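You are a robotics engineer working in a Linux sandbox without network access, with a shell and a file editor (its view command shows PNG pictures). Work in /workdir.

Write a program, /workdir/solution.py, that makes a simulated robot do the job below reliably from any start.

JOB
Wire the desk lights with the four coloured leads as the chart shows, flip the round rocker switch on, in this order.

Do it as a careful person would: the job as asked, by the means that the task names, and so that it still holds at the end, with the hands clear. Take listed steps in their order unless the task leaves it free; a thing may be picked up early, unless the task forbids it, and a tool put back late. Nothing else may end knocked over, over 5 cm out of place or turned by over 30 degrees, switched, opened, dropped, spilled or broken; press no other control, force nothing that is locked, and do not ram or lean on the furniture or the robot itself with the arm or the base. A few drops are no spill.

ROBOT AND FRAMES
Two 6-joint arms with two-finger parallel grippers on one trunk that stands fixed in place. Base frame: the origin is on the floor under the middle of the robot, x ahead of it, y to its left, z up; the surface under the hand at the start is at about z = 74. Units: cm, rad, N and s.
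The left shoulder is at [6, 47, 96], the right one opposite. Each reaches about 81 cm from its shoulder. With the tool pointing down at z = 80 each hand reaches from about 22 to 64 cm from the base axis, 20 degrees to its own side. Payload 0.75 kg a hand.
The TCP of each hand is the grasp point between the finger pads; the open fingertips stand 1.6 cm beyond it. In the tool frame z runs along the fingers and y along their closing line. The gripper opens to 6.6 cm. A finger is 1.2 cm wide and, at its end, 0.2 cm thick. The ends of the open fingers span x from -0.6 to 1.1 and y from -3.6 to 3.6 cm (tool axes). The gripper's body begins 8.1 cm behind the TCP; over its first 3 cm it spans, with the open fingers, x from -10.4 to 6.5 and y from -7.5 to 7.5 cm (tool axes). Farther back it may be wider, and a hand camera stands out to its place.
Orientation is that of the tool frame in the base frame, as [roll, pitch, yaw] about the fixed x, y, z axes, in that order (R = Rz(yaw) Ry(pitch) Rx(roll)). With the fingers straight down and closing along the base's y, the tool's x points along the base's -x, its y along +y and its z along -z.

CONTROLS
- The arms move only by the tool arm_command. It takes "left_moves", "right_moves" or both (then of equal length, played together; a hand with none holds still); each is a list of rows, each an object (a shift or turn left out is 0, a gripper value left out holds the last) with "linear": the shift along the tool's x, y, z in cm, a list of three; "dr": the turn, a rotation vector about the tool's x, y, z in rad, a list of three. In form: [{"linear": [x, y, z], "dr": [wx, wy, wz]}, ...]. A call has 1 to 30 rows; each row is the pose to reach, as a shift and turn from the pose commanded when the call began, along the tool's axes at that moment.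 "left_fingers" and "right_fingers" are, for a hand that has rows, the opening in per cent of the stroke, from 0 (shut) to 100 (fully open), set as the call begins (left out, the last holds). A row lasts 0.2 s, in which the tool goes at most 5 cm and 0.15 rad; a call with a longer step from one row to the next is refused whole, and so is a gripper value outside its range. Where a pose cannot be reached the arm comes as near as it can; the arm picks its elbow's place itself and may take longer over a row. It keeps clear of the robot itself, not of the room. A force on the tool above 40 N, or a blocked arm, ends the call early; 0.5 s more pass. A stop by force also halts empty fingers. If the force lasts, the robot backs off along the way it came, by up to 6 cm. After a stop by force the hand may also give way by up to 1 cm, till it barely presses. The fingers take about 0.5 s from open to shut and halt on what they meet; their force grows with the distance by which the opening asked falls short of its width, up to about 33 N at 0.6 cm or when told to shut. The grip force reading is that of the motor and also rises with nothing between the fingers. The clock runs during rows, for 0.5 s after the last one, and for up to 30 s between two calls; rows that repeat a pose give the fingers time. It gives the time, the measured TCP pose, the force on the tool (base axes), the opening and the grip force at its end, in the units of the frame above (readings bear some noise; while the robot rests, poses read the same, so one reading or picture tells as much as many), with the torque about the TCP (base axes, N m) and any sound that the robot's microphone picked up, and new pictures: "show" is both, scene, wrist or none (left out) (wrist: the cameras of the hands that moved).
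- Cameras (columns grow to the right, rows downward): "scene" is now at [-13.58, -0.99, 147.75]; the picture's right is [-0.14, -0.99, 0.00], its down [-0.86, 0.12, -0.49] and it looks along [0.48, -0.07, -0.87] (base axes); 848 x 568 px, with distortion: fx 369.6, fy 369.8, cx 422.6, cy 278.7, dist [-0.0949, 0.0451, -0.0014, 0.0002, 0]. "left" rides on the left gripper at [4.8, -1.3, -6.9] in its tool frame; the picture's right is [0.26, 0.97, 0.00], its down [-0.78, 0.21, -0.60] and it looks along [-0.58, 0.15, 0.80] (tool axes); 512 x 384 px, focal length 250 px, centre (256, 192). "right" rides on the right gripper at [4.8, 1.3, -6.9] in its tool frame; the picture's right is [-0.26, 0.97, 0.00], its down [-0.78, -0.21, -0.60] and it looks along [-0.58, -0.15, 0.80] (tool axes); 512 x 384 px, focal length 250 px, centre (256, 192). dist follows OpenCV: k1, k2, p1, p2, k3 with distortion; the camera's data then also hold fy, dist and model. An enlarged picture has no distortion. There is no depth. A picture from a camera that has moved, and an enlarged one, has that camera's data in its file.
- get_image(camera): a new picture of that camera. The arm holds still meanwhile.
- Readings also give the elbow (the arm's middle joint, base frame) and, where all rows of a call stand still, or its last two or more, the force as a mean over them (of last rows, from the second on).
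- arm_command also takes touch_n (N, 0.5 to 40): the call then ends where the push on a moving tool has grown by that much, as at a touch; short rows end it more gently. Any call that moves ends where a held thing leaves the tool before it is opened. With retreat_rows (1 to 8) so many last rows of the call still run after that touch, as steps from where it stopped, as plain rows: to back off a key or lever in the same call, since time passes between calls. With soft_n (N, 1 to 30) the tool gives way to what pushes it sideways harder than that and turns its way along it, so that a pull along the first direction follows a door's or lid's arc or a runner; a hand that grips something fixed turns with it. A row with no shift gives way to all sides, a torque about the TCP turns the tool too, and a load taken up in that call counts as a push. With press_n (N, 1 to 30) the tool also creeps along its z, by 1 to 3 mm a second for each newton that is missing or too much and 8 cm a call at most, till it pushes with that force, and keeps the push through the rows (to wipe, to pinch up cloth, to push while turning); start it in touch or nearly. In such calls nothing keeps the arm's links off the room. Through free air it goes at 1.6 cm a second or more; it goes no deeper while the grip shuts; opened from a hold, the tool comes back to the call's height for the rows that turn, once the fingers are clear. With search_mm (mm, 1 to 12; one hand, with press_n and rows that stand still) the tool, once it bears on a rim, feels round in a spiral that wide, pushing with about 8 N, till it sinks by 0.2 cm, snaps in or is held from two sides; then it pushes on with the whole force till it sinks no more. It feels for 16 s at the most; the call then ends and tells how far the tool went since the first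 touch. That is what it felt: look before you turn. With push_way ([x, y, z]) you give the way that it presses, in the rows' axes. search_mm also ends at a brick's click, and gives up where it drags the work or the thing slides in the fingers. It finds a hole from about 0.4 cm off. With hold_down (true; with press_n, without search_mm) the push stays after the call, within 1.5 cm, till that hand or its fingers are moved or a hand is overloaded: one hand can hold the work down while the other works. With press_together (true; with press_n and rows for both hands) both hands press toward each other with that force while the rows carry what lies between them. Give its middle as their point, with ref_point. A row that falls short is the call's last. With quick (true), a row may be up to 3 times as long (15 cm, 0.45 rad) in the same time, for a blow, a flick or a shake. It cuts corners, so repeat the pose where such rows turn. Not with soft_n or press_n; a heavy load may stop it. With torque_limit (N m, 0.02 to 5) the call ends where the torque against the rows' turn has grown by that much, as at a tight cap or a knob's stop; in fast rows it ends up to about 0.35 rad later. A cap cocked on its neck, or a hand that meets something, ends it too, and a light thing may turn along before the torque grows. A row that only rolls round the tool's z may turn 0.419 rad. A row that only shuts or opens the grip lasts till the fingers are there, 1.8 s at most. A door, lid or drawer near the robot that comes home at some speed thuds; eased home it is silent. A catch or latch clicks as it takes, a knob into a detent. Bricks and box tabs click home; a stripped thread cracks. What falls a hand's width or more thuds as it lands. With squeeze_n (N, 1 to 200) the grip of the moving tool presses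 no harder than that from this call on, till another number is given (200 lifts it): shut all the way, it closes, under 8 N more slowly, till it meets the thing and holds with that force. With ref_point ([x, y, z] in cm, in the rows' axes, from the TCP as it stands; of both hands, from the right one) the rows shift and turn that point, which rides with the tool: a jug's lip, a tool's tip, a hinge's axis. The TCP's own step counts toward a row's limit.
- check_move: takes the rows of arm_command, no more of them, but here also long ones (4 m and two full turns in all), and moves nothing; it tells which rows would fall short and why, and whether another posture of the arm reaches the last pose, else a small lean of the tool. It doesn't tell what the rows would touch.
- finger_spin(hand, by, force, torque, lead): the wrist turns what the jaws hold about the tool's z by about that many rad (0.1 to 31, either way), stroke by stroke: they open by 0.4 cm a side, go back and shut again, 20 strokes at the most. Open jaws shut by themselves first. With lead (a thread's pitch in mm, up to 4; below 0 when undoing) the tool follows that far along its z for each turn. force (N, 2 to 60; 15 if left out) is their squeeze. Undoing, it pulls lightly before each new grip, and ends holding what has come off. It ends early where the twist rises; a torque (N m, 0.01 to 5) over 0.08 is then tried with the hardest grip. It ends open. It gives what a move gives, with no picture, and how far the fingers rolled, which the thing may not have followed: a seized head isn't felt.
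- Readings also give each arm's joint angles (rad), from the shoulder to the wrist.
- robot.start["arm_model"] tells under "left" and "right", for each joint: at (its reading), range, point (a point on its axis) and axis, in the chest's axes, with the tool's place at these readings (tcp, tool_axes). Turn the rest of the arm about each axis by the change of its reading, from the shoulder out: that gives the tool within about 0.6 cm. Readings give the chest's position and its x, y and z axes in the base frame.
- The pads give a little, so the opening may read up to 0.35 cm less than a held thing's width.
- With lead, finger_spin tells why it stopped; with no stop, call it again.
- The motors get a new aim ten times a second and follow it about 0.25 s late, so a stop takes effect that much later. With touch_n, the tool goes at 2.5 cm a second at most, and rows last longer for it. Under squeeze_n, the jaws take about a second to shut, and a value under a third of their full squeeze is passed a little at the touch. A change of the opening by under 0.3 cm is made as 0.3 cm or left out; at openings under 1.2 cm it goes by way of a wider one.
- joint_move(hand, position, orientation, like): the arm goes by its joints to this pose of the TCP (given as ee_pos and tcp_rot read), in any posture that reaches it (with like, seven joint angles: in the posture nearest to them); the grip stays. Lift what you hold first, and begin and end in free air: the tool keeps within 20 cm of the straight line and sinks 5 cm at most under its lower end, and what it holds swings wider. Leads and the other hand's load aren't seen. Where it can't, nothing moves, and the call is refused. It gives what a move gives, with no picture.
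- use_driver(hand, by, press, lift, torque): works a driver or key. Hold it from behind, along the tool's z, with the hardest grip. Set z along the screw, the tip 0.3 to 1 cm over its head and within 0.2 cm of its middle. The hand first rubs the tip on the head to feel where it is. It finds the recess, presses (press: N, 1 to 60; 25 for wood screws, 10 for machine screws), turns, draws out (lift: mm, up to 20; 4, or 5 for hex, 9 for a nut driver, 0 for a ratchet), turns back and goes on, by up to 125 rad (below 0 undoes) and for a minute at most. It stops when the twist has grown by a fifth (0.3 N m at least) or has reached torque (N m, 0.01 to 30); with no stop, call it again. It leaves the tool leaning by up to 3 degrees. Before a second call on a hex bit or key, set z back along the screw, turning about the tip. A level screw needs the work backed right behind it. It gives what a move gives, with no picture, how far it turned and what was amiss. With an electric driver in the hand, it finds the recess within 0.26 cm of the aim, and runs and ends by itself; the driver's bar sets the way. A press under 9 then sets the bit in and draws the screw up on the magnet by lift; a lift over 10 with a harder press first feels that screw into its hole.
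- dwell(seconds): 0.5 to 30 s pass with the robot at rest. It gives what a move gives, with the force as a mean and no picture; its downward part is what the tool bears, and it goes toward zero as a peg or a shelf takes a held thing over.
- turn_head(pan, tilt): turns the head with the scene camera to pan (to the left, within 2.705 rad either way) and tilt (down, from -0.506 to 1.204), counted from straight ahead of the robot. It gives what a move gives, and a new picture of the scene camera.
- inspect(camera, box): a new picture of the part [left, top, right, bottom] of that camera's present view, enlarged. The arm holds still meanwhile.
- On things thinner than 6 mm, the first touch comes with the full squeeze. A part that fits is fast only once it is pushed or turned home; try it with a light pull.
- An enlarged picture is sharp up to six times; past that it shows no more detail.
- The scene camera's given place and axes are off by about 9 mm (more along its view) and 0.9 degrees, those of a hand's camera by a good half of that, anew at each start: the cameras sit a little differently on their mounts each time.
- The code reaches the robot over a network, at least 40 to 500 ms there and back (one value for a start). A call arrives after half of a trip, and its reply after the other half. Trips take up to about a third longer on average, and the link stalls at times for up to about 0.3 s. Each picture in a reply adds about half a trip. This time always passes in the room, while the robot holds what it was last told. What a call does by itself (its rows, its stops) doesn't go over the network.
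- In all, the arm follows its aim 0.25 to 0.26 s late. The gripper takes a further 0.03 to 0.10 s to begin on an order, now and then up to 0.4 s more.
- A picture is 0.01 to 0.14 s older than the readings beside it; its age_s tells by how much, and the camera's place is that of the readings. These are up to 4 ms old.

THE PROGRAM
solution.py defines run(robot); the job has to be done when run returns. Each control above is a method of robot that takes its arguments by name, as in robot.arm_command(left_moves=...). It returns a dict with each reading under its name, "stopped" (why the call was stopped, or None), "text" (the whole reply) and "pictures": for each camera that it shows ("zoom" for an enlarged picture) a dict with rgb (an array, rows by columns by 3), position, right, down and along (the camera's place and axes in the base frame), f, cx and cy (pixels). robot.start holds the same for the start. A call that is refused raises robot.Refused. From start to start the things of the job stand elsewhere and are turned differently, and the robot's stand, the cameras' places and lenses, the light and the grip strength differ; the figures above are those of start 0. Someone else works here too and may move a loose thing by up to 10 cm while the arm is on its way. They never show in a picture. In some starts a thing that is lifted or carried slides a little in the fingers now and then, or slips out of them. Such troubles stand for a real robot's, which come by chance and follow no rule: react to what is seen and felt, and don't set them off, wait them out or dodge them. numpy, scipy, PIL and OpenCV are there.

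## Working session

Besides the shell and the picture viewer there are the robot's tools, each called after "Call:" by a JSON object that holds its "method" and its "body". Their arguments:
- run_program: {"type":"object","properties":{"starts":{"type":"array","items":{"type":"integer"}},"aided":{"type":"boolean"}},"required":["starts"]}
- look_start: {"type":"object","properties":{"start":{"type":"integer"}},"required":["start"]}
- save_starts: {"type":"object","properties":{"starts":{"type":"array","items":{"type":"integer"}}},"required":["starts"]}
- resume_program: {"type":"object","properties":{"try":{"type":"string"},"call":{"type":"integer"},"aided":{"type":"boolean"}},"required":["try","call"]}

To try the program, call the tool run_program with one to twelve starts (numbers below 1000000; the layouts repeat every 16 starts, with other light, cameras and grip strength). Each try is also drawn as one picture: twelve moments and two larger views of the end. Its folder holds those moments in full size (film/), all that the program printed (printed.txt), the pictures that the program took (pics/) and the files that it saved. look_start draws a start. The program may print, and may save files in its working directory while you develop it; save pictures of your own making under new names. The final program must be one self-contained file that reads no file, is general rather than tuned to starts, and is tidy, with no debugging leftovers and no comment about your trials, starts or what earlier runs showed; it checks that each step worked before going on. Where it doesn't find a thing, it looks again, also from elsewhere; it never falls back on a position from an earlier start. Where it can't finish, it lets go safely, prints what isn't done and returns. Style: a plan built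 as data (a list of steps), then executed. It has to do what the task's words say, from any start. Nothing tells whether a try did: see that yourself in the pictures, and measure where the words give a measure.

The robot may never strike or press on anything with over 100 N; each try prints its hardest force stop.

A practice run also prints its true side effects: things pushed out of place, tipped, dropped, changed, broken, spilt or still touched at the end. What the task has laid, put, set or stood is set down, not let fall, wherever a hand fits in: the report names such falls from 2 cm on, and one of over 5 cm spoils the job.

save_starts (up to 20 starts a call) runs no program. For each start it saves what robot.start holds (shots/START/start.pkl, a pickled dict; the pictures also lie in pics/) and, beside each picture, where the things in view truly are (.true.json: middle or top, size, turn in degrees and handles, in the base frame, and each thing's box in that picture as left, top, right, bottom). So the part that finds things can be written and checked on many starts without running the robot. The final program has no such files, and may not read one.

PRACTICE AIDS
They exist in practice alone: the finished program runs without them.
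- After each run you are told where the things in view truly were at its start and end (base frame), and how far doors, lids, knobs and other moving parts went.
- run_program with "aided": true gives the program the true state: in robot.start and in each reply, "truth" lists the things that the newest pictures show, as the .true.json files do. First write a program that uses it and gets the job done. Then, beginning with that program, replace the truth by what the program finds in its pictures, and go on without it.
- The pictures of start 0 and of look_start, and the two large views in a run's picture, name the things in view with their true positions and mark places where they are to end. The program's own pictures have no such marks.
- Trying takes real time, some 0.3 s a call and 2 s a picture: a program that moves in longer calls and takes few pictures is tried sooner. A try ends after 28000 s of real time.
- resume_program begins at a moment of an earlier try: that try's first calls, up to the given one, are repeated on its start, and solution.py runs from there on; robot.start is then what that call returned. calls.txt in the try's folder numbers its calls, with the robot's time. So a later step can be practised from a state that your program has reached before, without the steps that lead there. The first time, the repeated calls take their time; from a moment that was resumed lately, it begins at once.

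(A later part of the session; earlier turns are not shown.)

```bash
cd /workdir && cat build.sh && wc -l src/* && cat src/a_head.py src/b_view.py src/c_arm.py
```

```text
#!/bin/bash
# build.sh [extra files appended]
cd /workdir; cat src/[a-z]_*.py "$@" > solution.py; python3 -m py_compile solution.py && rm -rf __pycache__; wc -l solution.py
  111 src/a_head.py
   90 src/b_view.py
  294 src/c_arm.py
  140 src/d_calib.py
   84 src/e_socket.py
  180 src/f_plug.py
   48 src/g_panel.py
  150 src/h_desk.py
  418 src/i_job.py
   51 src/j_plan.py
 1566 total
"""Wire the desk lights as the chart shows, then flip the rocker switch on.

Lengths are in cm and angles in rad.  A pose is the vector
(x, y, z, yaw, pitch, roll): with all angles zero the fingers point down and
close along the base's y; pitch swings the fingertips ahead, roll swings them
to the left.
"""
import itertools
import math
from dataclasses import dataclass
from functools import partial

import cv2
import numpy as np
from scipy import sparse
from scipy.optimize import least_squares
from scipy.sparse.csgraph import connected_components
from scipy.sparse.linalg import spsolve
from scipy.spatial import KDTree
from scipy.spatial.transform import Rotation

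rad = math.radians
AHEAD, LEFT, UP = np.eye(3)
DOWN = np.diag([-1.0, 1.0, -1.0])

# The robot.
SHOULDER = np.array([6.0, 47.0, 96.0])
UPPER_ARM = np.array([5.955, 0.0, 30.0])
FOREARM, HAND = 30.0, 19.97
STROKE, SPAN = 6.6, 77.0                        # the gripper's, and the arm's from its shoulder
FINGER_CORNER = np.array([0.76, 3.33, 1.6])    # outermost tip corner of an open finger
FINGER_HULL = np.array([[0.8, -0.03, 1.75], [-0.7, -0.03, 1.75], [0.8, 0.3, 1.75], [-0.7, 0.3, 1.75],
                        [1.1, -0.03, -3], [-1, -0.03, -3], [2, 3, -3], [-1, 3, -3]])
BODY_HULL = np.array([[6.5, 2.5, -8.1], [6.5, -2.5, -8.1], [0, 7.5, -8.1], [0, -7.5, -8.1], [0, 0, 0]])
PLATE_EDGE = 18.8                               # low down, the gripper's body has to stay ahead of this x
GRAVITY_SAG = np.array([0, -10, -7, 0, 0, 0]) / 1000
LEANING_SAG = np.array([0, -16, 0, 0, 0, 0]) / 1000     # times the sine of the upper arm's lean
FRICTION_LAG = np.array([2, 15, 5, 2, 2, 2]) / 1000
STIFFNESS = np.array([75, 400, 260, 55, 150, 15])       # N m to the radian
MOST_YIELD = 0.1                                # a joint that trails by more counts as blocked

# The parts.
DESK_GUESS = 74.0
PLUG_LENGTH, PLUG_WIDTH, PLUG_ROUNDING, BARREL, RELIEF = 2.84, 1.4, 0.29, 0.95, 0.9
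LEAD_LENGTH = 55.0                              # from the middle of one plug to the tip of the other
SOCKET_COUNT, SOCKET_HEIGHT = 8, 2.35
BOX_HEIGHT, ROCKER_RADIUS = 4.6, 1.25
HUES = {"red": (3, 14, 0.38), "yellow": (47.5, 7, 0.5),     # hue, tolerance, least saturation
        "green": (133, 30, 0.26), "blue": (222, 25, 0.33)}

# The handling.
HOVER, CARRY = 5.0, 4.2                         # heights over a grasp on the desk
GRASP_OPENING = 2.4
LOOP_LIMIT = 22.0                               # the least x at which a cable is laid
SNAG = 22                                       # the pull in N at which a lifted lead counts as caught
HOME_GAP = 0.3                                  # a plug that seems to stand out by less is right in
PITCHES = np.radians([20, 15, 25, 10, 30, 5, 35])
ROLLS = np.radians([0, 8, 15, 21, 27])

# The looking.
CLOSE_SPAN, WIDE_SPAN = 38.0, 105.0             # widths of the scene camera's enlarged pictures
CALIBRATION_POSES = [       # distance from the boxes, height over the desk, yaw and pitch in degrees
    (10, 8, -15, 22), (14, 16, -30, 30), (8, 14, 0, 5), (9, 6, -10, 25), (16, 12, 15, 30),
    (8, 11, -25, 10), (11, 6, 10, 25), (14, 18, 20, 15), (12, 9, -20, 28), (17, 12, 5, 12)]
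SURVEY_SPOTS = [            # distance from the boxes and y, from the likeliest places on
    [(11, 30), (11, 0), (11, -30)], [(32, 27), (32, 0), (32, -27)], [(11, 56), (11, -56), (32, 52), (32, -52)]]


class Trouble(Exception):
    """A step did not work out."""


def unit(v):
    return v / np.linalg.norm(v, axis=-1, keepdims=True)


def wrap(angle):
    return (angle + math.pi) % (2 * math.pi) - math.pi


def rot_x(a):
    c, s = math.cos(a), math.sin(a)
    return np.array([[1, 0, 0], [0, c, -s], [0, s, c]])


def rot_y(a):
    c, s = math.cos(a), math.sin(a)
    return np.array([[c, 0, s], [0, 1, 0], [-s, 0, c]])


def rot_z(a):
    c, s = math.cos(a), math.sin(a)
    return np.array([[c, -s, 0], [s, c, 0], [0, 0, 1]])


def turn(vector):
    return Rotation.from_rotvec(vector).as_matrix()


def turn_vector(matrix):
    return Rotation.from_matrix(matrix).as_rotvec()


def axes_of(pose):
    return rot_z(pose[3]) @ rot_x(pose[5]) @ rot_y(-pose[4]) @ DOWN


def shifted(pose, shift):
    return pose + np.r_[shift, 0, 0, 0]


# --------------------------------------------------------------------------- pictures

class View:
    """A picture without distortion and the place of its camera."""

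    def __init__(self, picture, camera, joints=None):
        self.rgb, self.camera, self.joints = picture["rgb"], camera, joints
        self.f = picture["f"]
        self.centre = np.array([picture["cx"], picture["cy"]]) - 0.5
        self.place = np.array(picture["position"], float)
        self.axes = Rotation.from_matrix(
            np.array([picture["right"], picture["down"], picture["along"]]).T).as_matrix()
        self.told = (self.place, self.axes)
        self.grey = cv2.cvtColor(self.rgb, cv2.COLOR_RGB2GRAY)
        self.masks = {}                                 # where each lead's colour shows
        self.hidden = np.zeros(self.grey.shape, bool)   # where a finger is in the way

    def project(self, points):
        local = (np.asarray(points) - self.place) @ self.axes
        return local[..., :2] / np.maximum(local[..., 2:], 0.1) * self.f + self.centre

    def ray(self, pixels):
        flat = (np.asarray(pixels, float) - self.centre) / self.f
        return unit(np.concatenate([flat, np.ones_like(flat[..., :1])], -1) @ self.axes.T)

    def on_plane(self, pixels, point, normal=UP):
        rays = self.ray(pixels)
        return self.place + rays * ((point - self.place) @ normal / (rays @ normal))[..., None]

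    def middle(self, point):
        """What the picture's middle shows of the level plane through a point."""
        return self.on_plane(np.array(self.grey.shape[::-1]) / 2, point)

    def scale(self, point):
        """Pixels to the centimetre at a point."""
        return self.f / ((point - self.place) @ self.axes[:, 2])

    def shows(self, points, margin=0):
        pixels = self.project(points)
        return np.all((pixels >= margin) & (pixels < np.array(self.grey.shape[::-1]) - 1 - margin), -1)

    def region(self, points):
        """The pixels covered by the hull of some points."""
        return fill_hull(np.zeros_like(self.grey), self.project(points), 1) > 0

    def flatten(self, image, grid, outside=0):
        """Samples an image of this view at a grid of points."""
        pixels = self.project(grid).astype(np.float32)
        return cv2.remap(image, pixels[..., 0], pixels[..., 1], cv2.INTER_LINEAR, borderValue=outside)


def plane_grid(middle, across, along, half_sizes, step):
    a, b = (np.arange(-round(h / step), round(h / step) + 1) * step for h in half_sizes)
    return middle + a[None, :, None] * across + b[:, None, None] * along


def disc(radius):
    size = 2 * max(1, round(radius)) + 1
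    return cv2.getStructuringElement(cv2.MORPH_ELLIPSE, (size, size))


def fill_hull(image, corners, value):
    hull = cv2.convexHull(np.round(np.clip(corners, -1e4, 1e4) * 8).astype(np.int32))
    return cv2.fillConvexPoly(image, hull, value, shift=3)


def meet(places, rays):
    """The point nearest to several lines of sight."""
    across = np.eye(3) - rays[:, :, None] * rays[:, None, :]
    return np.linalg.solve(across.sum(0) + 1e-9 * np.eye(3), np.einsum("nij,nj->i", across, places))


def colour_cast(views):
    """The tint that a camera gives to grey things."""
    pixels = np.concatenate([v.rgb[::4, ::4].reshape(-1, 3) for v in views]).astype(np.float32)
    level = pixels.mean(1)
    grey = (np.ptp(pixels, axis=1) < 0.35 * level) & (level > 60) & (level < 190)
    return np.median(pixels[grey] / level[grey, None], 0).astype(np.float32)


def colour_masks(view, cast):
    image = cv2.GaussianBlur(view.rgb.astype(np.float32), (0, 0), 0.8) / cast
    hue, saturation, value = cv2.split(cv2.cvtColor(image, cv2.COLOR_RGB2HSV))
    chroma, masks = saturation * value, {}
    for name, (middle, spread, least) in HUES.items():
        mask = (np.abs((hue - middle + 180) % 360 - 180) < spread) & (saturation > least) & (chroma > 16)
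        masks[name] = mask & (chroma > 0.27 * np.percentile(chroma[mask], 85)) if mask.any() else mask
    return masks


# --------------------------------------------------------------------------- arms

class Arm:
    """One arm, moved by true poses: its joint and camera errors are taken off."""

    def __init__(self, robot, name):
        self.robot, self.name = robot, name
        self.side = 1 if name == "left" else -1
        self.shoulder = SHOULDER * [1, self.side, 1]
        self.errors = np.zeros(12)      # six joint offsets, the camera's shift and turn
        self.reply = robot.start
        self.commanded = self.reading()
        self.trim = np.zeros(6)         # what the joints need beyond their usual sag and lag
        self.lag = np.zeros(6)          # the way each joint last went
        self.aim = self.pose()
        view = View(robot.start["pictures"][name], name)
        place, axes = self.reading()
        self.mount = (axes.T @ (view.place - place), axes.T @ view.axes)

    def forward(self, q):
        upper = rot_z(q[0]) @ rot_y(q[1])
        lower = upper @ rot_y(q[2])
        axes = lower @ rot_z(q[3]) @ rot_y(q[4]) @ rot_z(q[5])
        return self.shoulder + upper @ UPPER_ARM + FOREARM * lower[:, 2] + HAND * axes[:, 2], axes

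    def inverse(self, place, axes):
        wrist = place - HAND * axes[:, 2] - self.shoulder
        upper, crook = np.linalg.norm(UPPER_ARM), math.atan2(UPPER_ARM[0], UPPER_ARM[2])
        span = np.clip(np.linalg.norm(wrist), 1, upper + FOREARM - 1e-6)
        swing = math.atan2(wrist[1], wrist[0])
        lean = (math.atan2(math.hypot(wrist[0], wrist[1]), wrist[2]) - crook
                - math.acos((upper ** 2 + span ** 2 - FOREARM ** 2) / (2 * upper * span)))
        bend = crook + math.acos((span ** 2 - upper ** 2 - FOREARM ** 2) / (2 * upper * FOREARM))
        m = (rot_z(swing) @ rot_y(lean + bend)).T @ axes
        return np.array([swing, lean, bend, math.atan2(m[1, 2], m[0, 2]),
                         math.acos(np.clip(m[2, 2], -1, 1)), math.atan2(m[2, 1], -m[2, 0])])

    def joints_for(self, pose):
        return self.inverse(pose[:3], axes_of(pose)) - self.errors[:6]

    def sticks_out(self, q):
        """Whether the elbow stands out beyond the robot's own outline."""
        back, out, _ = rot_z(q[0]) @ rot_y(q[1]) @ UPPER_ARM * [-1, self.side, 1]
        return back > 14 or out > 4

    def reaches(self, pose, spare=0.0):
        q = self.joints_for(pose)
        return (q[1] < 1.17 - spare and 0.45 + 2 * spare < q[2] < 2.75 and 0.2 + 2 * spare < q[4] < 2.05
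                and abs(q[3]) < 2.0 and abs(q[5]) < 2.85 and plate_clearance(pose) > 20 * spare
                and not self.sticks_out(q))

    def bearing(self, point):
        return math.atan2(point[1] - self.shoulder[1], point[0] - self.shoulder[0])

    def spans(self, point):
        return np.linalg.norm(point - self.shoulder) < SPAN

    def within_reach(self, point):
        """A point high over the desk, moved toward the shoulder if it is too far from it."""
        while not self.spans(point):
            point = point + 0.5 * unit((self.shoulder - point) * [1, 1, 0])
        return point

    def aloft(self, point, low):
        """The pose at a point that is easiest on the wrist; nearing the height of a low pose, it turns into that."""
        poses = [np.r_[point, self.bearing(point), pitch, 0] for pitch in np.radians(range(0, 125, 3))]
        pose = min(poses, key=lambda p: abs(self.joints_for(p)[4] - 0.7) + 9 * (not self.reaches(p)))
        share = np.clip((point[2] - low[2] - np.array([0, 4, 0])) / [14, 22, 14], 0, 1)
        return np.r_[point, low[3:] + share * (pose[3:] - low[3:])]

    def reading(self):
        return (np.array(self.reply[f"{self.name}_ee_pos"], float),
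                Rotation.from_euler("xyz", self.reply[f"{self.name}_tcp_rot"]).as_matrix())

    def joints(self):
        angles = np.delete(self.reply[f"{self.name}_joint angles"], 2)      # the third joint is never used
        return angles * np.where([1, 0, 0, 1, 0, 1], -self.side, 1)

    def tool(self):
        return self.forward(self.joints() + self.errors[:6])

    def as_pose(self, place, axes):
        yaw, roll, pitch = Rotation.from_matrix(axes @ DOWN).as_euler("ZXY")
        middle = -self.side * rad(50)
        return np.r_[place, middle + wrap(yaw - middle), -pitch, roll]

    def pose(self):
        return self.as_pose(*self.tool())

    def width(self):
        return self.reply[f"{self.name}_grip_width"]

    def camera(self, joints, errors=None):
        errors = self.errors if errors is None else errors
        place, axes = self.forward(joints + errors[:6])
        return place + axes @ (self.mount[0] + errors[6:9]), axes @ turn(errors[9:]) @ self.mount[1]

    def look(self, at=None, zoom=1.0):
        """A picture from this hand, enlarged round a point if one is given."""
        if at is None:
            picture = self.robot.get_image(camera=self.name)["pictures"][self.name]
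        else:
            plain = self.robot.start["pictures"][self.name]
            view = View(plain, self.name)
            view.place, view.axes = self.camera(self.joints())
            box = zoom_box(view.project(at), view.grey.shape, zoom)
            picture = self.robot.inspect(camera=self.name, box=box)["pictures"]["zoom"]
        view = View(picture, self.name, self.joints())
        view.place, view.axes = self.camera(view.joints)
        place, axes = self.tool()
        for side in (-self.side, self.side)[:1 if self.width() < 2 else 2]:
            view.hidden |= view.region(place + finger_hull(self.width(), side) @ axes.T)
        return view

    def command(self, rows, **options):
        """One call of the arm; tells whether it ran to its end."""
        self.reply = self.robot.arm_command(**{f"{self.name}_moves": rows}, **options)
        if self.reply["stopped"]:
            self.commanded, self.aim = self.reading(), self.pose()
        return not self.reply["stopped"]

    def send(self, joint_rows, opening=None, **options):
        """Plays rows of joint aims."""
        if opening is not None:
            options[f"{self.name}_fingers"] = 100 * opening / STROKE
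        for first in range(0, len(joint_rows), 30):
            place, axes = self.commanded
            targets = [self.forward(q) for q in joint_rows[first:first + 30]]
            rows = [{"linear": (axes.T @ (p - place)).tolist(), "dr": turn_vector(axes.T @ a).tolist()}
                    for p, a in targets]
            if not self.command(rows, **options):
                raise Trouble(self.reply["stopped"])
            self.commanded = targets[-1]

    def eased(self, pose):
        """A pose near the given one that the arm reaches."""
        pose = pose.copy()
        for _ in range(40):
            if self.reaches(pose, -0.03):
                break
            q = self.joints_for(pose)
            if plate_clearance(pose) < -0.5 or self.sticks_out(q):
                pose[0] += 0.4
            elif q[4] < 0.2:
                pose[4:] *= 0.93
            else:
                pose[:2] += 0.4 * unit(self.shoulder[:2] - pose[:2])
        return pose

    def move(self, *poses, step=3.0, lead=0.0, **options):
        """Goes through poses in straight lines, leading each joint by its friction lag and a lead if given."""
        path = []
        for start, end in zip((self.aim,) + poses, poses):
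            count = math.ceil(max(np.linalg.norm(end[:3] - start[:3]) / step,
                                  np.linalg.norm(end[3:] - start[3:]) / 0.09, 1))
            path += [start + (end - start) * (i + 1) / count for i in range(count)]
        if len(path) > 2:
            path[-1:] = [0.3 * path[-2] + 0.7 * path[-1], path[-1]]
        path = [self.eased(pose) for pose in path]
        rows, last = [], self.joints_for(self.aim)
        for pose in path:
            q = self.joints_for(pose)
            moving = np.abs(q - last) > 0.002
            self.lag[moving] = np.sign(q - last)[moving]
            last = np.where(moving, q, last)
            sag = GRAVITY_SAG + math.sin(q[1]) * LEANING_SAG
            rows.append(q + sag + self.lag * FRICTION_LAG + self.trim + lead)
        self.aim = path[-1]
        self.send(self.spaced(rows), **options)

    def spaced(self, rows):
        """Puts in more rows where a step would be too long."""
        result, last = [], self.inverse(*self.commanded)
        for q in rows:
            (p0, a0), (p1, a1) = self.forward(last), self.forward(q)
            count = math.ceil(max(np.linalg.norm(p1 - p0) / 4.2,
                                  np.linalg.norm(turn_vector(a0.T @ a1)) / 0.13, 1))
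            result += [last + wrap(q - last) * (i + 1) / count for i in range(count)]
            last = q
        return result

    def creep(self, *poses):
        """Goes on in short steps, making up each time for half of what the joints were short."""
        for pose in poses:
            self.trim = np.clip(self.trim + 0.5 * wrap(self.joints_for(self.aim) - self.joints()), -0.04, 0.04)
            self.move(pose, step=0.8)

    def miss(self):
        return self.aim[:3] - self.tool()[0]

    def grip(self, opening):
        self.command([{}] * 3, **{f"{self.name}_fingers": 100 * opening / STROKE})

    def heard(self, sound):
        return sound in (self.reply.get("heard") or "")

    def seek(self, way, width):
        """Advances gently along a direction and feels round for a hole; tells whether something snapped in."""
        ran_out = self.command([{}] * 5, press_n=9, push_way=(self.tool()[1].T @ way).tolist(), search_mm=width)
        snapped = self.heard("snap")
        if ran_out:
            self.commanded, self.aim = self.reading(), self.pose()
            self.anchor()
        return snapped or self.heard("snap")

    def yielding(self, force, tip):
        """How far each joint gives when a point of the tool pushes with a force.

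        Where the soft first joint can't do its share, the others make up for it by pushing a little aside."""
        def point(q):
            place, axes = self.forward(q)
            return (place + axes @ tip) / 100

        levers = np.array([point(self.joints() + d) - point(self.joints()) for d in 1e-4 * np.eye(6)]) / 1e-4
        aside, torque = np.cross(UP, unit(force)), levers[0] @ force
        if (excess := abs(torque) - MOST_YIELD * STIFFNESS[0]) > 0:
            force = force - math.copysign(excess, torque) / (levers[0] @ aside) * aside
        return levers @ force / STIFFNESS

    def push(self, poses, tip, way, forces, sound):
        """Pushes straight along a way, with one force after another, till a sound is heard; tells if it was."""
        done = False
        try:
            for force in forces:
                self.move(*poses, lead=self.yielding(force * way, tip))
                if done := self.heard(sound):
                    break
            place, axes = self.tool()
            self.aim = shifted(self.aim, place + axes @ tip - self.aim[:3] - axes_of(self.aim) @ tip)
            self.move(self.aim, self.aim)
        except Trouble as trouble:
            print(f"The push ended early: {trouble}")
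        return done or self.heard(sound)

    def anchor(self):
        """Sets the commanded pose anew, as the rows only ever shift it."""
        place, axes = self.commanded
        self.reply = self.robot.joint_move(
            hand=self.name, position=place.tolist(),
            orientation=Rotation.from_matrix(axes).as_euler("xyz").tolist(),
            like=self.reply[f"{self.name}_joint angles"])

    def park(self):
        """Goes up and out of the scene camera's view, with the fingers open."""
        rest = np.array([30, 43 * self.side, 98, 0, 0, 0], float)
        if np.linalg.norm(self.aim - rest) > 0.01:
            self.move(shifted(self.aim, max(0, 86 - self.aim[2]) * UP))
            self.trim[:] = 0
            self.move(rest, step=4.0, opening=STROKE)
            self.anchor()


def finger_hull(opening, side):
    return (FINGER_HULL + LEFT * opening / 2) * [1, side, 1]


def plate_clearance(pose):
    return pose[0] + (BODY_HULL @ axes_of(pose)[0]).min() - PLATE_EDGE + 3 * max(0, pose[2] - 86)


def zoom_box(pixel, shape, zoom):
    size = np.array(shape[::-1]) / zoom
    corner = np.clip(pixel - size / 2, 0, np.array(shape[::-1]) - size)
    return [int(v) for v in np.r_[corner, corner + size].round()]


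class Head:
    """The scene camera, with the error of its mount taken off."""

    def __init__(self, robot):
        self.robot = robot
        self.errors = np.zeros(6)
        self.plain = None

    def face(self, pan, tilt):
        self.plain = self.robot.turn_head(pan=pan, tilt=tilt)["pictures"]["scene"]

    def camera(self, told, errors=None):
        errors = self.errors if errors is None else errors
        return told[0] + told[1] @ errors[:3], told[1] @ turn(errors[3:])

    def look(self, at, span):
        """An enlarged picture that shows a span of some centimetres round a point."""
        view = View(self.plain, "scene")
        view.place, view.axes = self.camera(view.told)
        zoom = max(1.0, view.grey.shape[1] / (span * view.scale(at)))
        offset = view.project(at) - view.centre
        bulge = 1 + self.plain.get("dist", [0])[0] * (offset @ offset) / view.f ** 2
        box = zoom_box(view.centre + offset * bulge, view.grey.shape, zoom)
        view = View(self.robot.inspect(camera="scene", box=box)["pictures"]["zoom"], "scene")
        view.place, view.axes = self.camera(view.told)
        return view
```

```bash
cd /workdir && cat src/i_job.py src/j_plan.py
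```

```text
# --------------------------------------------------------------------------- the job

class Job:
    """Moves the leads and works the switch."""

    def __init__(self, robot):
        self.robot = robot
        self.arms = [Arm(robot, "left"), Arm(robot, "right")]
        self.desk = Desk(self.arms, Head(robot))
        self.order = []     # the colours in the order in which they are wired
        self.held = {}      # for each hand that holds one, the plug in the tool's frame
        self.fumbles = 0    # how often in a row the handling of a plug has failed
        self.unlit = None   # a view of the lamps from before the switch was touched

    # ----------------------------------------------------------------------- planning

    def choose_order(self, attempt):
        """Orders the leads so that few loose plugs, least of all those with far to go, get a lead laid over them."""
        loose = self.desk.survey(list(HUES)).loose
        if {plug.colour for plug in loose} != set(HUES):
            raise Trouble("a lead is not in sight")
        spans = {colour: self.desk.sockets[self.desk.ends(colour), 1] for colour in HUES}

        def covered(order):
            return sum(20 + abs(plug.place[1] - spans[later].mean())
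                       for first, later in itertools.combinations(order, 2) for plug in loose
                       if plug.colour == later and spans[first][1] - 4 < plug.place[1] < spans[first][0] + 4)

        self.order = min(itertools.permutations(HUES), key=covered)

    def grasp(self, arm, plug, pitch, lift=0.0):
        """The pose that has a lying plug's middle between the fingertips."""
        height = 0.1 + lift + 1.6 * math.cos(pitch) + 0.6 * abs(math.sin(pitch))
        place = plug.place - (height - PLUG_WIDTH / 2) * math.tan(pitch) * rot_z(plug.heading)[:, 0]
        place[2] = self.desk.level(place) + height
        return arm.as_pose(place, axes_of([0, 0, 0, plug.heading, pitch, 0]))

    def can_pick(self, arm, plug, pitch, spare=0.04):
        """Whether a grasp is within reach and keeps the fingers off the boxes."""
        pose = self.grasp(arm, plug, pitch)
        fingers = pose[:3] + np.r_[finger_hull(GRASP_OPENING, 1), finger_hull(GRASP_OPENING, -1)] @ axes_of(pose).T
        return (self.desk.room(fingers).min() > 0.3 and arm.reaches(pose, spare)
                and arm.reaches(shifted(pose, HOVER * UP), spare))

    def way_to_pick(self, plug, ways=None):
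        """The first of some (arm, pitch) pairs that can take a plug up, or None."""
        if ways is None:
            ways = [(arm, pitch) for pitch in np.r_[PITCHES, 0, -0.2, -0.4] for arm in self.arms]
        return next(((arm, pitch) for arm, pitch in ways if self.can_pick(arm, plug, pitch)), None)

    def roll_for(self, arm, socket, held, spare=0.07):
        """The least roll about the socket's axis with which an arm gets a held plug there, or None."""
        for roll in -arm.side * ROLLS:
            if all(arm.reaches(carrying(arm, held, self.desk.seated(socket, gap, roll)), spare) for gap in (-0.5, 4)):
                return roll
        return None

    def ways_in(self, socket):
        """The (arm, pitch) pairs that can serve a socket, the most upright first."""
        ways = [(abs(roll) + 0.02 * rank, arm, pitch) for arm in self.arms for rank, pitch in enumerate(PITCHES)
                if (roll := self.roll_for(arm, socket, usual_hold(pitch))) is not None and abs(roll) < rad(18)]
        if not ways:
            raise Trouble(f"socket {socket + 1} is out of reach")
        return [(arm, pitch) for _, arm, pitch in sorted(ways, key=lambda way: way[0])]

    def free_spot(self, socket, clutter, cost, allowed):
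        """A clear place from which a plug can be taken to a socket, even if it comes to lie a little off."""
        ways, tree = self.ways_in(socket), KDTree(clutter[:, :2])
        shoulder, (left, right) = ways[0][0].shoulder, self.desk.sockets[[0, -1], 1]
        spots = [self.desk.lying(self.desk.colours[socket], back, y)
                 for back in np.arange(8, 25, 1.5) for y in np.arange(right - 7, left + 8, 1.5)]
        spots = [spot for spot in spots if np.linalg.norm((spot.place - shoulder)[:2]) < 60]
        spots.sort(key=lambda spot: cost(spot) - min(3.5, tree.query([spot.point(t)[:2] for t in (-2, 0, 2)])[0].min()))
        for margin in (3, 1.5, 0):
            for spot in spots:
                strays = [Plug(spot.colour, spot.place + margin * way, rot_z(heading))
                          for way, heading in ((unit((spot.place - shoulder) * [1, 1, 0]), 0.6),
                                               (unit((spot.place - shoulder) * [1, 1, 0]), -0.6), (-AHEAD, 0))]
                if allowed(spot) and all(self.way_to_pick(stray, ways) for stray in strays):
                    return spot
        raise Trouble("no clear place was found for the plug")

    # ----------------------------------------------------------------------- taking and carrying plugs

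    def descend(self, arm, pose, back=0.0):
        """Brings the part-open fingers down to a grasp, landing some way behind it, and shuts them."""
        axes = axes_of(pose)
        landing = shifted(pose, -back * rot_z(pose[3])[:, 0])
        arm.move(shifted(landing, -3.6 * axes[:, 2]), opening=GRASP_OPENING)
        arm.creep(*(shifted(landing, -height * axes[:, 2]) for height in (2.6, 1.7, 0)))
        if back:
            arm.move(pose, step=0.6)
        if arm.miss()[2] < -0.15:
            arm.creep(pose)
        arm.grip(0)

    def pick(self, arm, plug, pitch):
        """Takes a plug up from the desk, after a close look at it."""
        hover = shifted(self.grasp(arm, plug, pitch), HOVER * UP)
        arm.move(shifted(hover, 5 * UP), hover, step=4.0, opening=STROKE)
        view = self.desk.paint(arm.look(plug.point(-0.7), 1.7))
        near = [p for p in plugs_in_view(view, plug.colour, self.desk.level(plug.place) + PLUG_WIDTH / 2,
                                         lambda point: np.linalg.norm(point - plug.place) < 4)
                if np.linalg.norm(p.place - plug.place) < 1.5 and p.fit > 0.35]
        if not near:
            raise Trouble(f"the {plug.colour} plug is not where it was seen")
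        plug = refine_plug(max(near, key=lambda p: p.fit + 0.1 * p.axes[:, 0] @ plug.axes[:, 0]),
                           [view], (0.4, 0.4, 0.03, 0.05, 0.03, 0.2))
        if plug.fit < 0.8 or not self.can_pick(arm, plug, pitch, -0.02):
            raise Trouble(f"the {plug.colour} plug does not lie as it seemed")
        back, covered = landing_for(view, plug, self.fumbles // 2 % 3)
        along = rot_z(plug.heading)[:, 0]
        pose = self.grasp(arm, plug, pitch, 0.35 * (self.fumbles % 2))
        if back < 0.7:
            pose, back = shifted(pose, -back * along), 0
        self.descend(arm, pose, back)
        if not PLUG_WIDTH - 0.3 < arm.width() < PLUG_WIDTH + 0.05:
            self.let_go(arm)
            raise Trouble(f"the fingers did not close on the {plug.colour} plug alone")
        place, axes = arm.tool()
        self.held[arm] = Plug(plug.colour, axes.T @ (plug.place - place) * [1, 0, 1], usual_hold(arm.pose()[4]).axes)
        if covered:
            arm.move(shifted(pose, 0.3 * UP), shifted(pose, 0.3 * UP - 4 * along), step=1.0)
        arm.move(shifted(arm.aim, CARRY * UP), step=1.5)
        self.check_hold(arm)

    def check_hold(self, arm):
        if arm.width() < PLUG_WIDTH / 2:
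            raise Trouble(f"the {self.held[arm].colour} plug slipped out")

    def standoff(self, pose):
        """A pose moved to carrying height and away from the boxes and what is plugged into them."""
        rise = self.desk.level(pose) + 1.8 + CARRY - pose[2]
        return shifted(pose, rise * UP - max(0, 9 - self.desk.room(pose[:3])) * self.desk.inward)

    def carry(self, arm, pose):
        """Brings the held plug over to just above a pose; a lead that hangs from it is laid in a loop on the way."""
        end = self.standoff(pose)
        if arm.aim[2] > end[2] + 12:
            way = [arm.aloft(point, end) for point in laying_path(arm.aim[:3] - 4 * UP, end[:3])]
        else:
            way = [self.standoff(arm.aim), end]
        arm.move(*way, shifted(pose, max(0, end[2] - 2 - pose[2]) * UP), step=2.2)
        self.check_hold(arm)

    def hoist(self, arm, over, tail):
        """Lifts the held lead clear of the others and brings its far plug to hang over a point."""
        start, top = arm.aim, self.desk.level(tail) + LEAD_LENGTH + 5
        peak, drop = (arm.within_reach(np.r_[point[:2], top]) for point in (over, tail))
        arm.move(*(arm.aloft(point, start) for point in np.linspace(start[:3], peak, 16)[1:]), touch_n=SNAG)
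        self.check_hold(arm)
        arm.move(*(arm.aloft(point, start) for point in np.linspace(peak, drop, 5)), step=1.5)
        self.check_hold(arm)

    def lay_down(self, arm, spot):
        """Sets the held plug on the desk."""
        pose = carrying(arm, self.held[arm], spot)
        pose[2] = max(pose[2], self.grasp(arm, spot, pose[4])[2] - 0.05)
        self.carry(arm, pose)
        arm.creep(shifted(pose, 0.9 * UP), pose)
        self.let_go(arm, 2 * GRASP_OPENING)

    def let_go(self, arm, opening=GRASP_OPENING):
        arm.grip(opening)
        self.held.pop(arm, None)
        arm.move(shifted(arm.aim, -3 * axes_of(arm.aim)[:, 2]), step=1.0)

    def tug(self, colour, survey):
        """Draws a plug that can't be taken, or isn't seen, into the open by its cable."""
        own = survey.cables[colour][self.desk.room(survey.cables[colour]) > 4]
        if not len(own):
            raise Trouble(f"the {colour} lead is not in sight")
        source = survey.loose[0].place if survey.loose else own[own[:, 0].argmin()]
        tethers = self.desk.sockets[list(survey.gaps)]
        for stretch in cable_stretches(colour, own, survey.others(colour), source):
            if way := self.way_to_pick(stretch):
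                arm, pitch = way
                pose = self.grasp(arm, stretch, pitch)
                goals = [shifted(pose, 9 * rot_z(angle)[:, 0] + UP) for angle in np.radians(range(0, 360, 20))]
                goals = [goal for goal in goals if self.desk.room(goal[:3]) > 7 and arm.reaches(goal) and all(
                    np.linalg.norm(goal[:3] - t) < max(25, np.linalg.norm(pose[:3] - t)) for t in tethers)]
                if goals:
                    break
        else:
            raise Trouble(f"the {colour} lead is out of reach")
        goal = max(goals, key=lambda g: np.linalg.norm(g[:3] - source) - 0.4 * abs(self.desk.room(g[:3]) - 12))
        arm.move(shifted(pose, 10 * UP), shifted(pose, HOVER * UP), step=4.0)
        self.descend(arm, pose)
        arm.move(shifted(pose, UP), goal, shifted(goal, -0.8 * UP), step=1.2)
        self.let_go(arm)

    # ----------------------------------------------------------------------- plugging in

    def measure_hold(self, arm):
        """Looks how the plug sits between the fingers now."""
        held = self.held[arm]
        place, axes = arm.tool()
        view = self.desk.paint(arm.look(place + axes @ held.place, 2.4))
        fits = []
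        for ahead, tilt in ((0, 0), (0.5, 0), (-0.5, 0), (0, 0.3), (0, -0.3)):
            guess = Plug(held.colour, place + axes @ held.point(ahead), axes @ held.axes @ rot_y(tilt))
            fits.append(refine_plug(guess, [view], (0.3, 0.05, 0.15, 0.015, 0.15, 0.015)))
            if fits[-1].fit > 0.96:
                break
        plug = max(fits, key=lambda p: p.fit)
        tilt = turn_vector((axes @ held.axes).T @ plug.axes)[1]
        held = Plug(held.colour, axes.T @ (plug.place - place) * [1, 0, 1], held.axes @ rot_y(tilt))
        overhang = (held.point(PLUG_LENGTH / 2) - FINGER_HULL[:4]) @ held.axes[:, 0]
        if plug.fit < 0.85 or overhang.min() < 0.1 or held.axes[2, 0] < -0.05:
            raise Trouble(f"the {held.colour} plug sits askew in the fingers")
        self.held[arm] = held

    def inserting(self, arm, socket, gap):
        """The pose that has the held plug on a socket's axis, a gap away from the box."""
        roll = self.roll_for(arm, socket, self.held[arm], 0.0)
        if roll is None:
            raise Trouble("the socket is out of reach with this hold")
        return carrying(arm, self.held[arm], self.desk.seated(socket, gap, roll))

    def line_up(self, arm, socket):
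        """Brings the plug's tip before the hole, going only forward so that the joints' friction stays the same."""
        for _ in range(3):
            arm.move(self.inserting(arm, socket, 3), step=1.0)
            self.measure_hold(arm)
            arm.creep(*(self.inserting(arm, socket, BARREL + gap) for gap in (1.5, 1.05, 0.65, 0.3)))
            if np.linalg.norm(np.cross(arm.miss(), self.desk.inward)) < 0.15:
                break

    def work_in(self, arm, socket):
        """Pushes on a plug that has entered its socket, setting it straight and rocking it; tells if it snaps."""
        held, (place, axes) = self.held[arm], arm.tool()
        tip = held.point(PLUG_LENGTH / 2 + BARREL / 2)
        if np.linalg.norm(np.cross(place + axes @ tip - self.desk.sockets[socket], self.desk.inward)) > 0.6:
            return False
        straight = axes_of(self.inserting(arm, socket, 0))
        rocked = [straight @ turn(0.025 * held.axes @ way) for way in (LEFT, UP, -LEFT, -UP, 0 * UP)]
        poses = [arm.as_pose(place + (axes - turned) @ tip, turned) for turned in rocked]
        return arm.push(poses, tip, self.desk.inward, (12, 17, 22, 27), "snap")

    def insert(self, arm, socket):
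        """Feels the held plug into a socket and pushes it in till it snaps."""
        self.carry(arm, self.inserting(arm, socket, 4))
        for width in (4, 6):
            self.line_up(arm, socket)
            if arm.seek(self.desk.inward, width) or self.work_in(arm, socket):
                self.let_go(arm)
                return
            self.check_hold(arm)
            arm.move(shifted(arm.aim, -1.5 * self.desk.inward), step=0.5)
        raise Trouble("the plug did not snap in")

    def push_home(self, socket, gap):
        """Takes a plug that is only part way in and pushes it on."""
        arm, pitch = self.ways_in(socket)[0]
        held = usual_hold(pitch)
        pose = carrying(arm, held, self.desk.seated(socket, gap, self.roll_for(arm, socket, held)))
        arm.move(shifted(pose, 9 * UP - 3 * self.desk.inward), step=4.0)
        self.descend(arm, pose)
        self.held[arm] = Plug(self.desk.colours[socket], held.place, held.axes)
        self.work_in(arm, socket)
        self.let_go(arm)

    def lay_out(self, colour, survey):
        """Lifts a loose lead out from among the others and lays it before its sockets.

        The held plug goes straight into one of them if the same hand reaches that."""
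        others, ends = survey.others(colour), self.desk.ends(colour)
        tree, choices = KDTree(others), []
        for plug in filter(self.way_to_pick, survey.loose):
            direct = [(ways.index(way), way, socket) for socket in ends
                      if (way := self.way_to_pick(plug, ways := self.ways_in(socket)))]
            rank, way, socket = min(direct, key=lambda d: d[0], default=(20, self.way_to_pick(plug), None))
            crowding = len(tree.query_ball_point(plug.place, 2.2))
            choices.append((0.3 * rank + 0.15 * crowding - 20 * plug.fit, plug, way, socket))
        _, plug, (arm, pitch), socket = sorted(choices, key=lambda c: c[0])[self.fumbles // 2 % len(choices)]
        if socket is None:
            far = min(ends, key=lambda s: abs(self.desk.sockets[s, 1] - plug.place[1]))
            end = plug.place
        else:
            far, end = sum(ends) - socket, self.desk.sockets[socket]
        side = np.sign(self.desk.sockets[far, 1] - end[1])

        def cost(spot):
            span = side * (spot.place[1] - end[1])
            return (0.06 * np.linalg.norm(spot.place - self.desk.seated(far, 8).place)
                    + 0.15 * max(0, 22 - span) + 0.25 * max(0, span - 32))

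        tail = self.free_spot(far, others, cost, lambda spot: arm.spans(spot.place + (LEAD_LENGTH + 5) * UP))
        self.pick(arm, plug, pitch)
        self.hoist(arm, np.maximum(survey.cables[colour].mean(0), [30, -np.inf, 0]), tail.point(3))
        if socket is None:
            self.lay_down(arm, self.desk.lying(colour, max(8, self.desk.room(plug.place)), plug.place[1]))
        else:
            self.insert(arm, socket)

    def finish(self, socket, survey):
        """Takes a lead's second plug to its socket, or to where the hand that serves the socket gets it."""
        plug = survey.loose[0]
        if way := self.way_to_pick(plug, self.ways_in(socket)):
            self.pick(way[0], plug, way[1])
            self.insert(way[0], socket)
            return
        arm, pitch = self.way_to_pick(plug)
        own = survey.cables[plug.colour]
        clutter = np.r_[survey.others(plug.colour), own[np.linalg.norm(own - plug.place, axis=1) > 8]]
        tether = self.desk.seated(next(iter(survey.gaps)), 4).place

        def cost(spot):
            return (0.02 * np.linalg.norm(spot.place - plug.place)
                    + 0.2 * max(0, np.linalg.norm(spot.point(-6) - tether) - 30))

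        spot = self.free_spot(socket, clutter, cost, lambda spot: self.can_pick(arm, spot, pitch))
        self.pick(arm, plug, pitch)
        self.lay_down(arm, spot)

    def wire(self, colour, attempt):
        """Works on a lead till both of its plugs are seen to be right in."""
        for _ in range(6):
            survey = self.desk.survey([colour])
            empty = [socket for socket in self.desk.ends(colour) if socket not in survey.gaps]
            proud = [socket for socket, gap in survey.gaps.items() if gap > HOME_GAP]
            if not empty and not proud:
                return
            try:
                if proud:
                    self.push_home(proud[0], survey.gaps[proud[0]])
                elif self.fumbles > 3 or not any(map(self.way_to_pick, survey.loose)):
                    self.fumbles = 0
                    self.tug(colour, survey)
                elif len(empty) == 2:
                    self.lay_out(colour, survey)
                else:
                    self.finish(empty[0], survey)
            except Trouble:
                self.fumbles += 1
                raise
            self.fumbles = 0
        raise Trouble("its plugs are still not in")

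    def check_wiring(self, attempt):
        """Makes sure that every plug is still home."""
        gaps = self.desk.survey(list(HUES)).gaps
        for socket, colour in enumerate(self.desk.colours):
            if gaps.get(socket, math.inf) > HOME_GAP:
                self.wire(colour, attempt)
                raise Trouble(f"the plug of socket {socket + 1} was not right in")

    # ----------------------------------------------------------------------- the switch

    def switch_on(self, attempt):
        """Presses the rocker's ON side with the shut fingers and sees that the lamps light."""
        desk = self.desk
        desk.clear_view()
        self.unlit = self.unlit or desk.head.look(desk.box_tops(), WIDE_SPAN)
        centre, on_side = desk.find_switch()
        arm = self.arms[int(centre[1] < 0)]
        angles = np.r_[arm.bearing(centre), rad(36), 0]
        tip = FINGER_CORNER * [1, 0, 1]

        def pose(height):
            spot = centre + (0.55, 0.7, 0.4)[attempt % 3] * on_side + height * UP
            return np.r_[spot - axes_of(np.r_[0, 0, 0, angles]) @ tip, angles]

        arm.move(shifted(pose(8), -3 * desk.inward), pose(4), step=4.0, opening=STROKE)
        if close := find_rocker(arm.look(centre, 1.5), centre, desk.inward, (3, 3)):
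            centre = close[0]
        arm.grip(0)
        arm.creep(pose(3.2), pose(2.4), pose(1.7), pose(1.1), pose(0.7))
        arm.push([pose(0.6)] * 3, tip, -UP, (6, 12, 18, 24, 30), "click")
        arm.move(pose(4), step=1.0)
        desk.clear_view()
        if lamps_lit(self.unlit, desk.head.look(desk.box_tops(), WIDE_SPAN), desk.box_tops(), desk.inward) < 2:
            raise Trouble("the lamps did not light up")

    # ----------------------------------------------------------------------- when something goes wrong

    def recover(self):
        """Sets down what is held and takes the hands out of the way."""
        for arm in self.arms:
            for attempt in range(4):
                try:
                    if arm in self.held and arm.width() > PLUG_WIDTH / 2 and attempt < 2:
                        back = np.clip(self.desk.room(arm.aim[:3]), 10, 17)
                        self.lay_down(arm, self.desk.lying(self.held[arm].colour, back, arm.aim[1]))
                    elif arm in self.held:
                        self.let_go(arm)
                    arm.park()
                    break
                except (Trouble, self.robot.Refused) as trouble:
                    print(f"Clearing the {arm.name} hand: {trouble}")


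def usual_hold(pitch):
    """A level plug in the frame of a hand that took it with some pitch."""
    return Plug("", np.array([0, 0, 1.1]), (rot_y(-pitch) @ DOWN).T)


def carrying(arm, held, goal):
    """The pose that puts a held plug at a goal."""
    axes = goal.axes @ held.axes.T
    return arm.as_pose(goal.place - axes @ held.place, axes)


def laying_path(top, end):
    """The hand's way down that lays a hanging lead in a loop, which bulges toward the robot."""
    t = np.linspace(0, 1, 25)[:, None]
    room = (min(top[0], end[0]) - LOOP_LIMIT) / 0.75
    for size in range(6, 70, 2):
        back, aside = min(size, room) * AHEAD, max(0, size - room) * np.sign(top[1] - end[1]) * LEFT
        path = ((1 - t) ** 3 * top + 3 * (1 - t) ** 2 * t * (top - back + aside)
                + 3 * (1 - t) * t ** 2 * (end - back - aside) + t ** 3 * end)
        laid = np.r_[0, np.cumsum(np.linalg.norm(np.diff(path[:, :2], axis=0), axis=1))]
        if laid[-1] > 0.92 * (top[2] - end[2]):
            break
    path[:, 2] = top[2] + (end[2] - top[2]) * laid / laid[-1]
    return path


# --------------------------------------------------------------------------- the plan

@dataclass
class Step:
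    what: str
    action: object      # called with the number of the attempt
    attempts: int = 3
    vital: bool = True  # nothing can follow if it fails


def preparation(job):
    return [Step("move the hands out of the view", job.desk.clear_view),
            Step("find the sockets", job.desk.find_sockets),
            Step("read the chart", job.desk.read_chart),
            Step("calibrate the hands and cameras", job.desk.calibrate),
            Step("find the leads", job.choose_order)]


def wiring(job):
    return [*(Step(f"wire the {colour} lead", partial(job.wire, colour), 10, vital=False) for colour in job.order),
            Step("have all the plugs right in", job.check_wiring, 8),
            Step("flip the rocker switch on", job.switch_on, 4),
            Step("take the hands away", job.desk.clear_view)]


def execute(job, plan):
    """Carries out the steps in turn; returns those that are not done."""
    failed = []
    for index, step in enumerate(plan):
        for attempt in range(step.attempts):
            try:
                step.action(attempt)
                break
            except (Trouble, job.robot.Refused) as trouble:
                print(f"Trying to {step.what}: {trouble}")
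                job.recover()
        else:
            if step.vital:
                return failed + plan[index:]
            failed.append(step)
    return []


def run(robot):
    job = Job(robot)
    left = [step.what for step in execute(job, preparation(job))]
    if left:
        left += ["wire the lights", "flip the rocker switch on"]
    else:
        left = [step.what for step in execute(job, wiring(job))]
    print("Not done: " + "; ".join(left) if left else "The lights are wired and switched on.")
```

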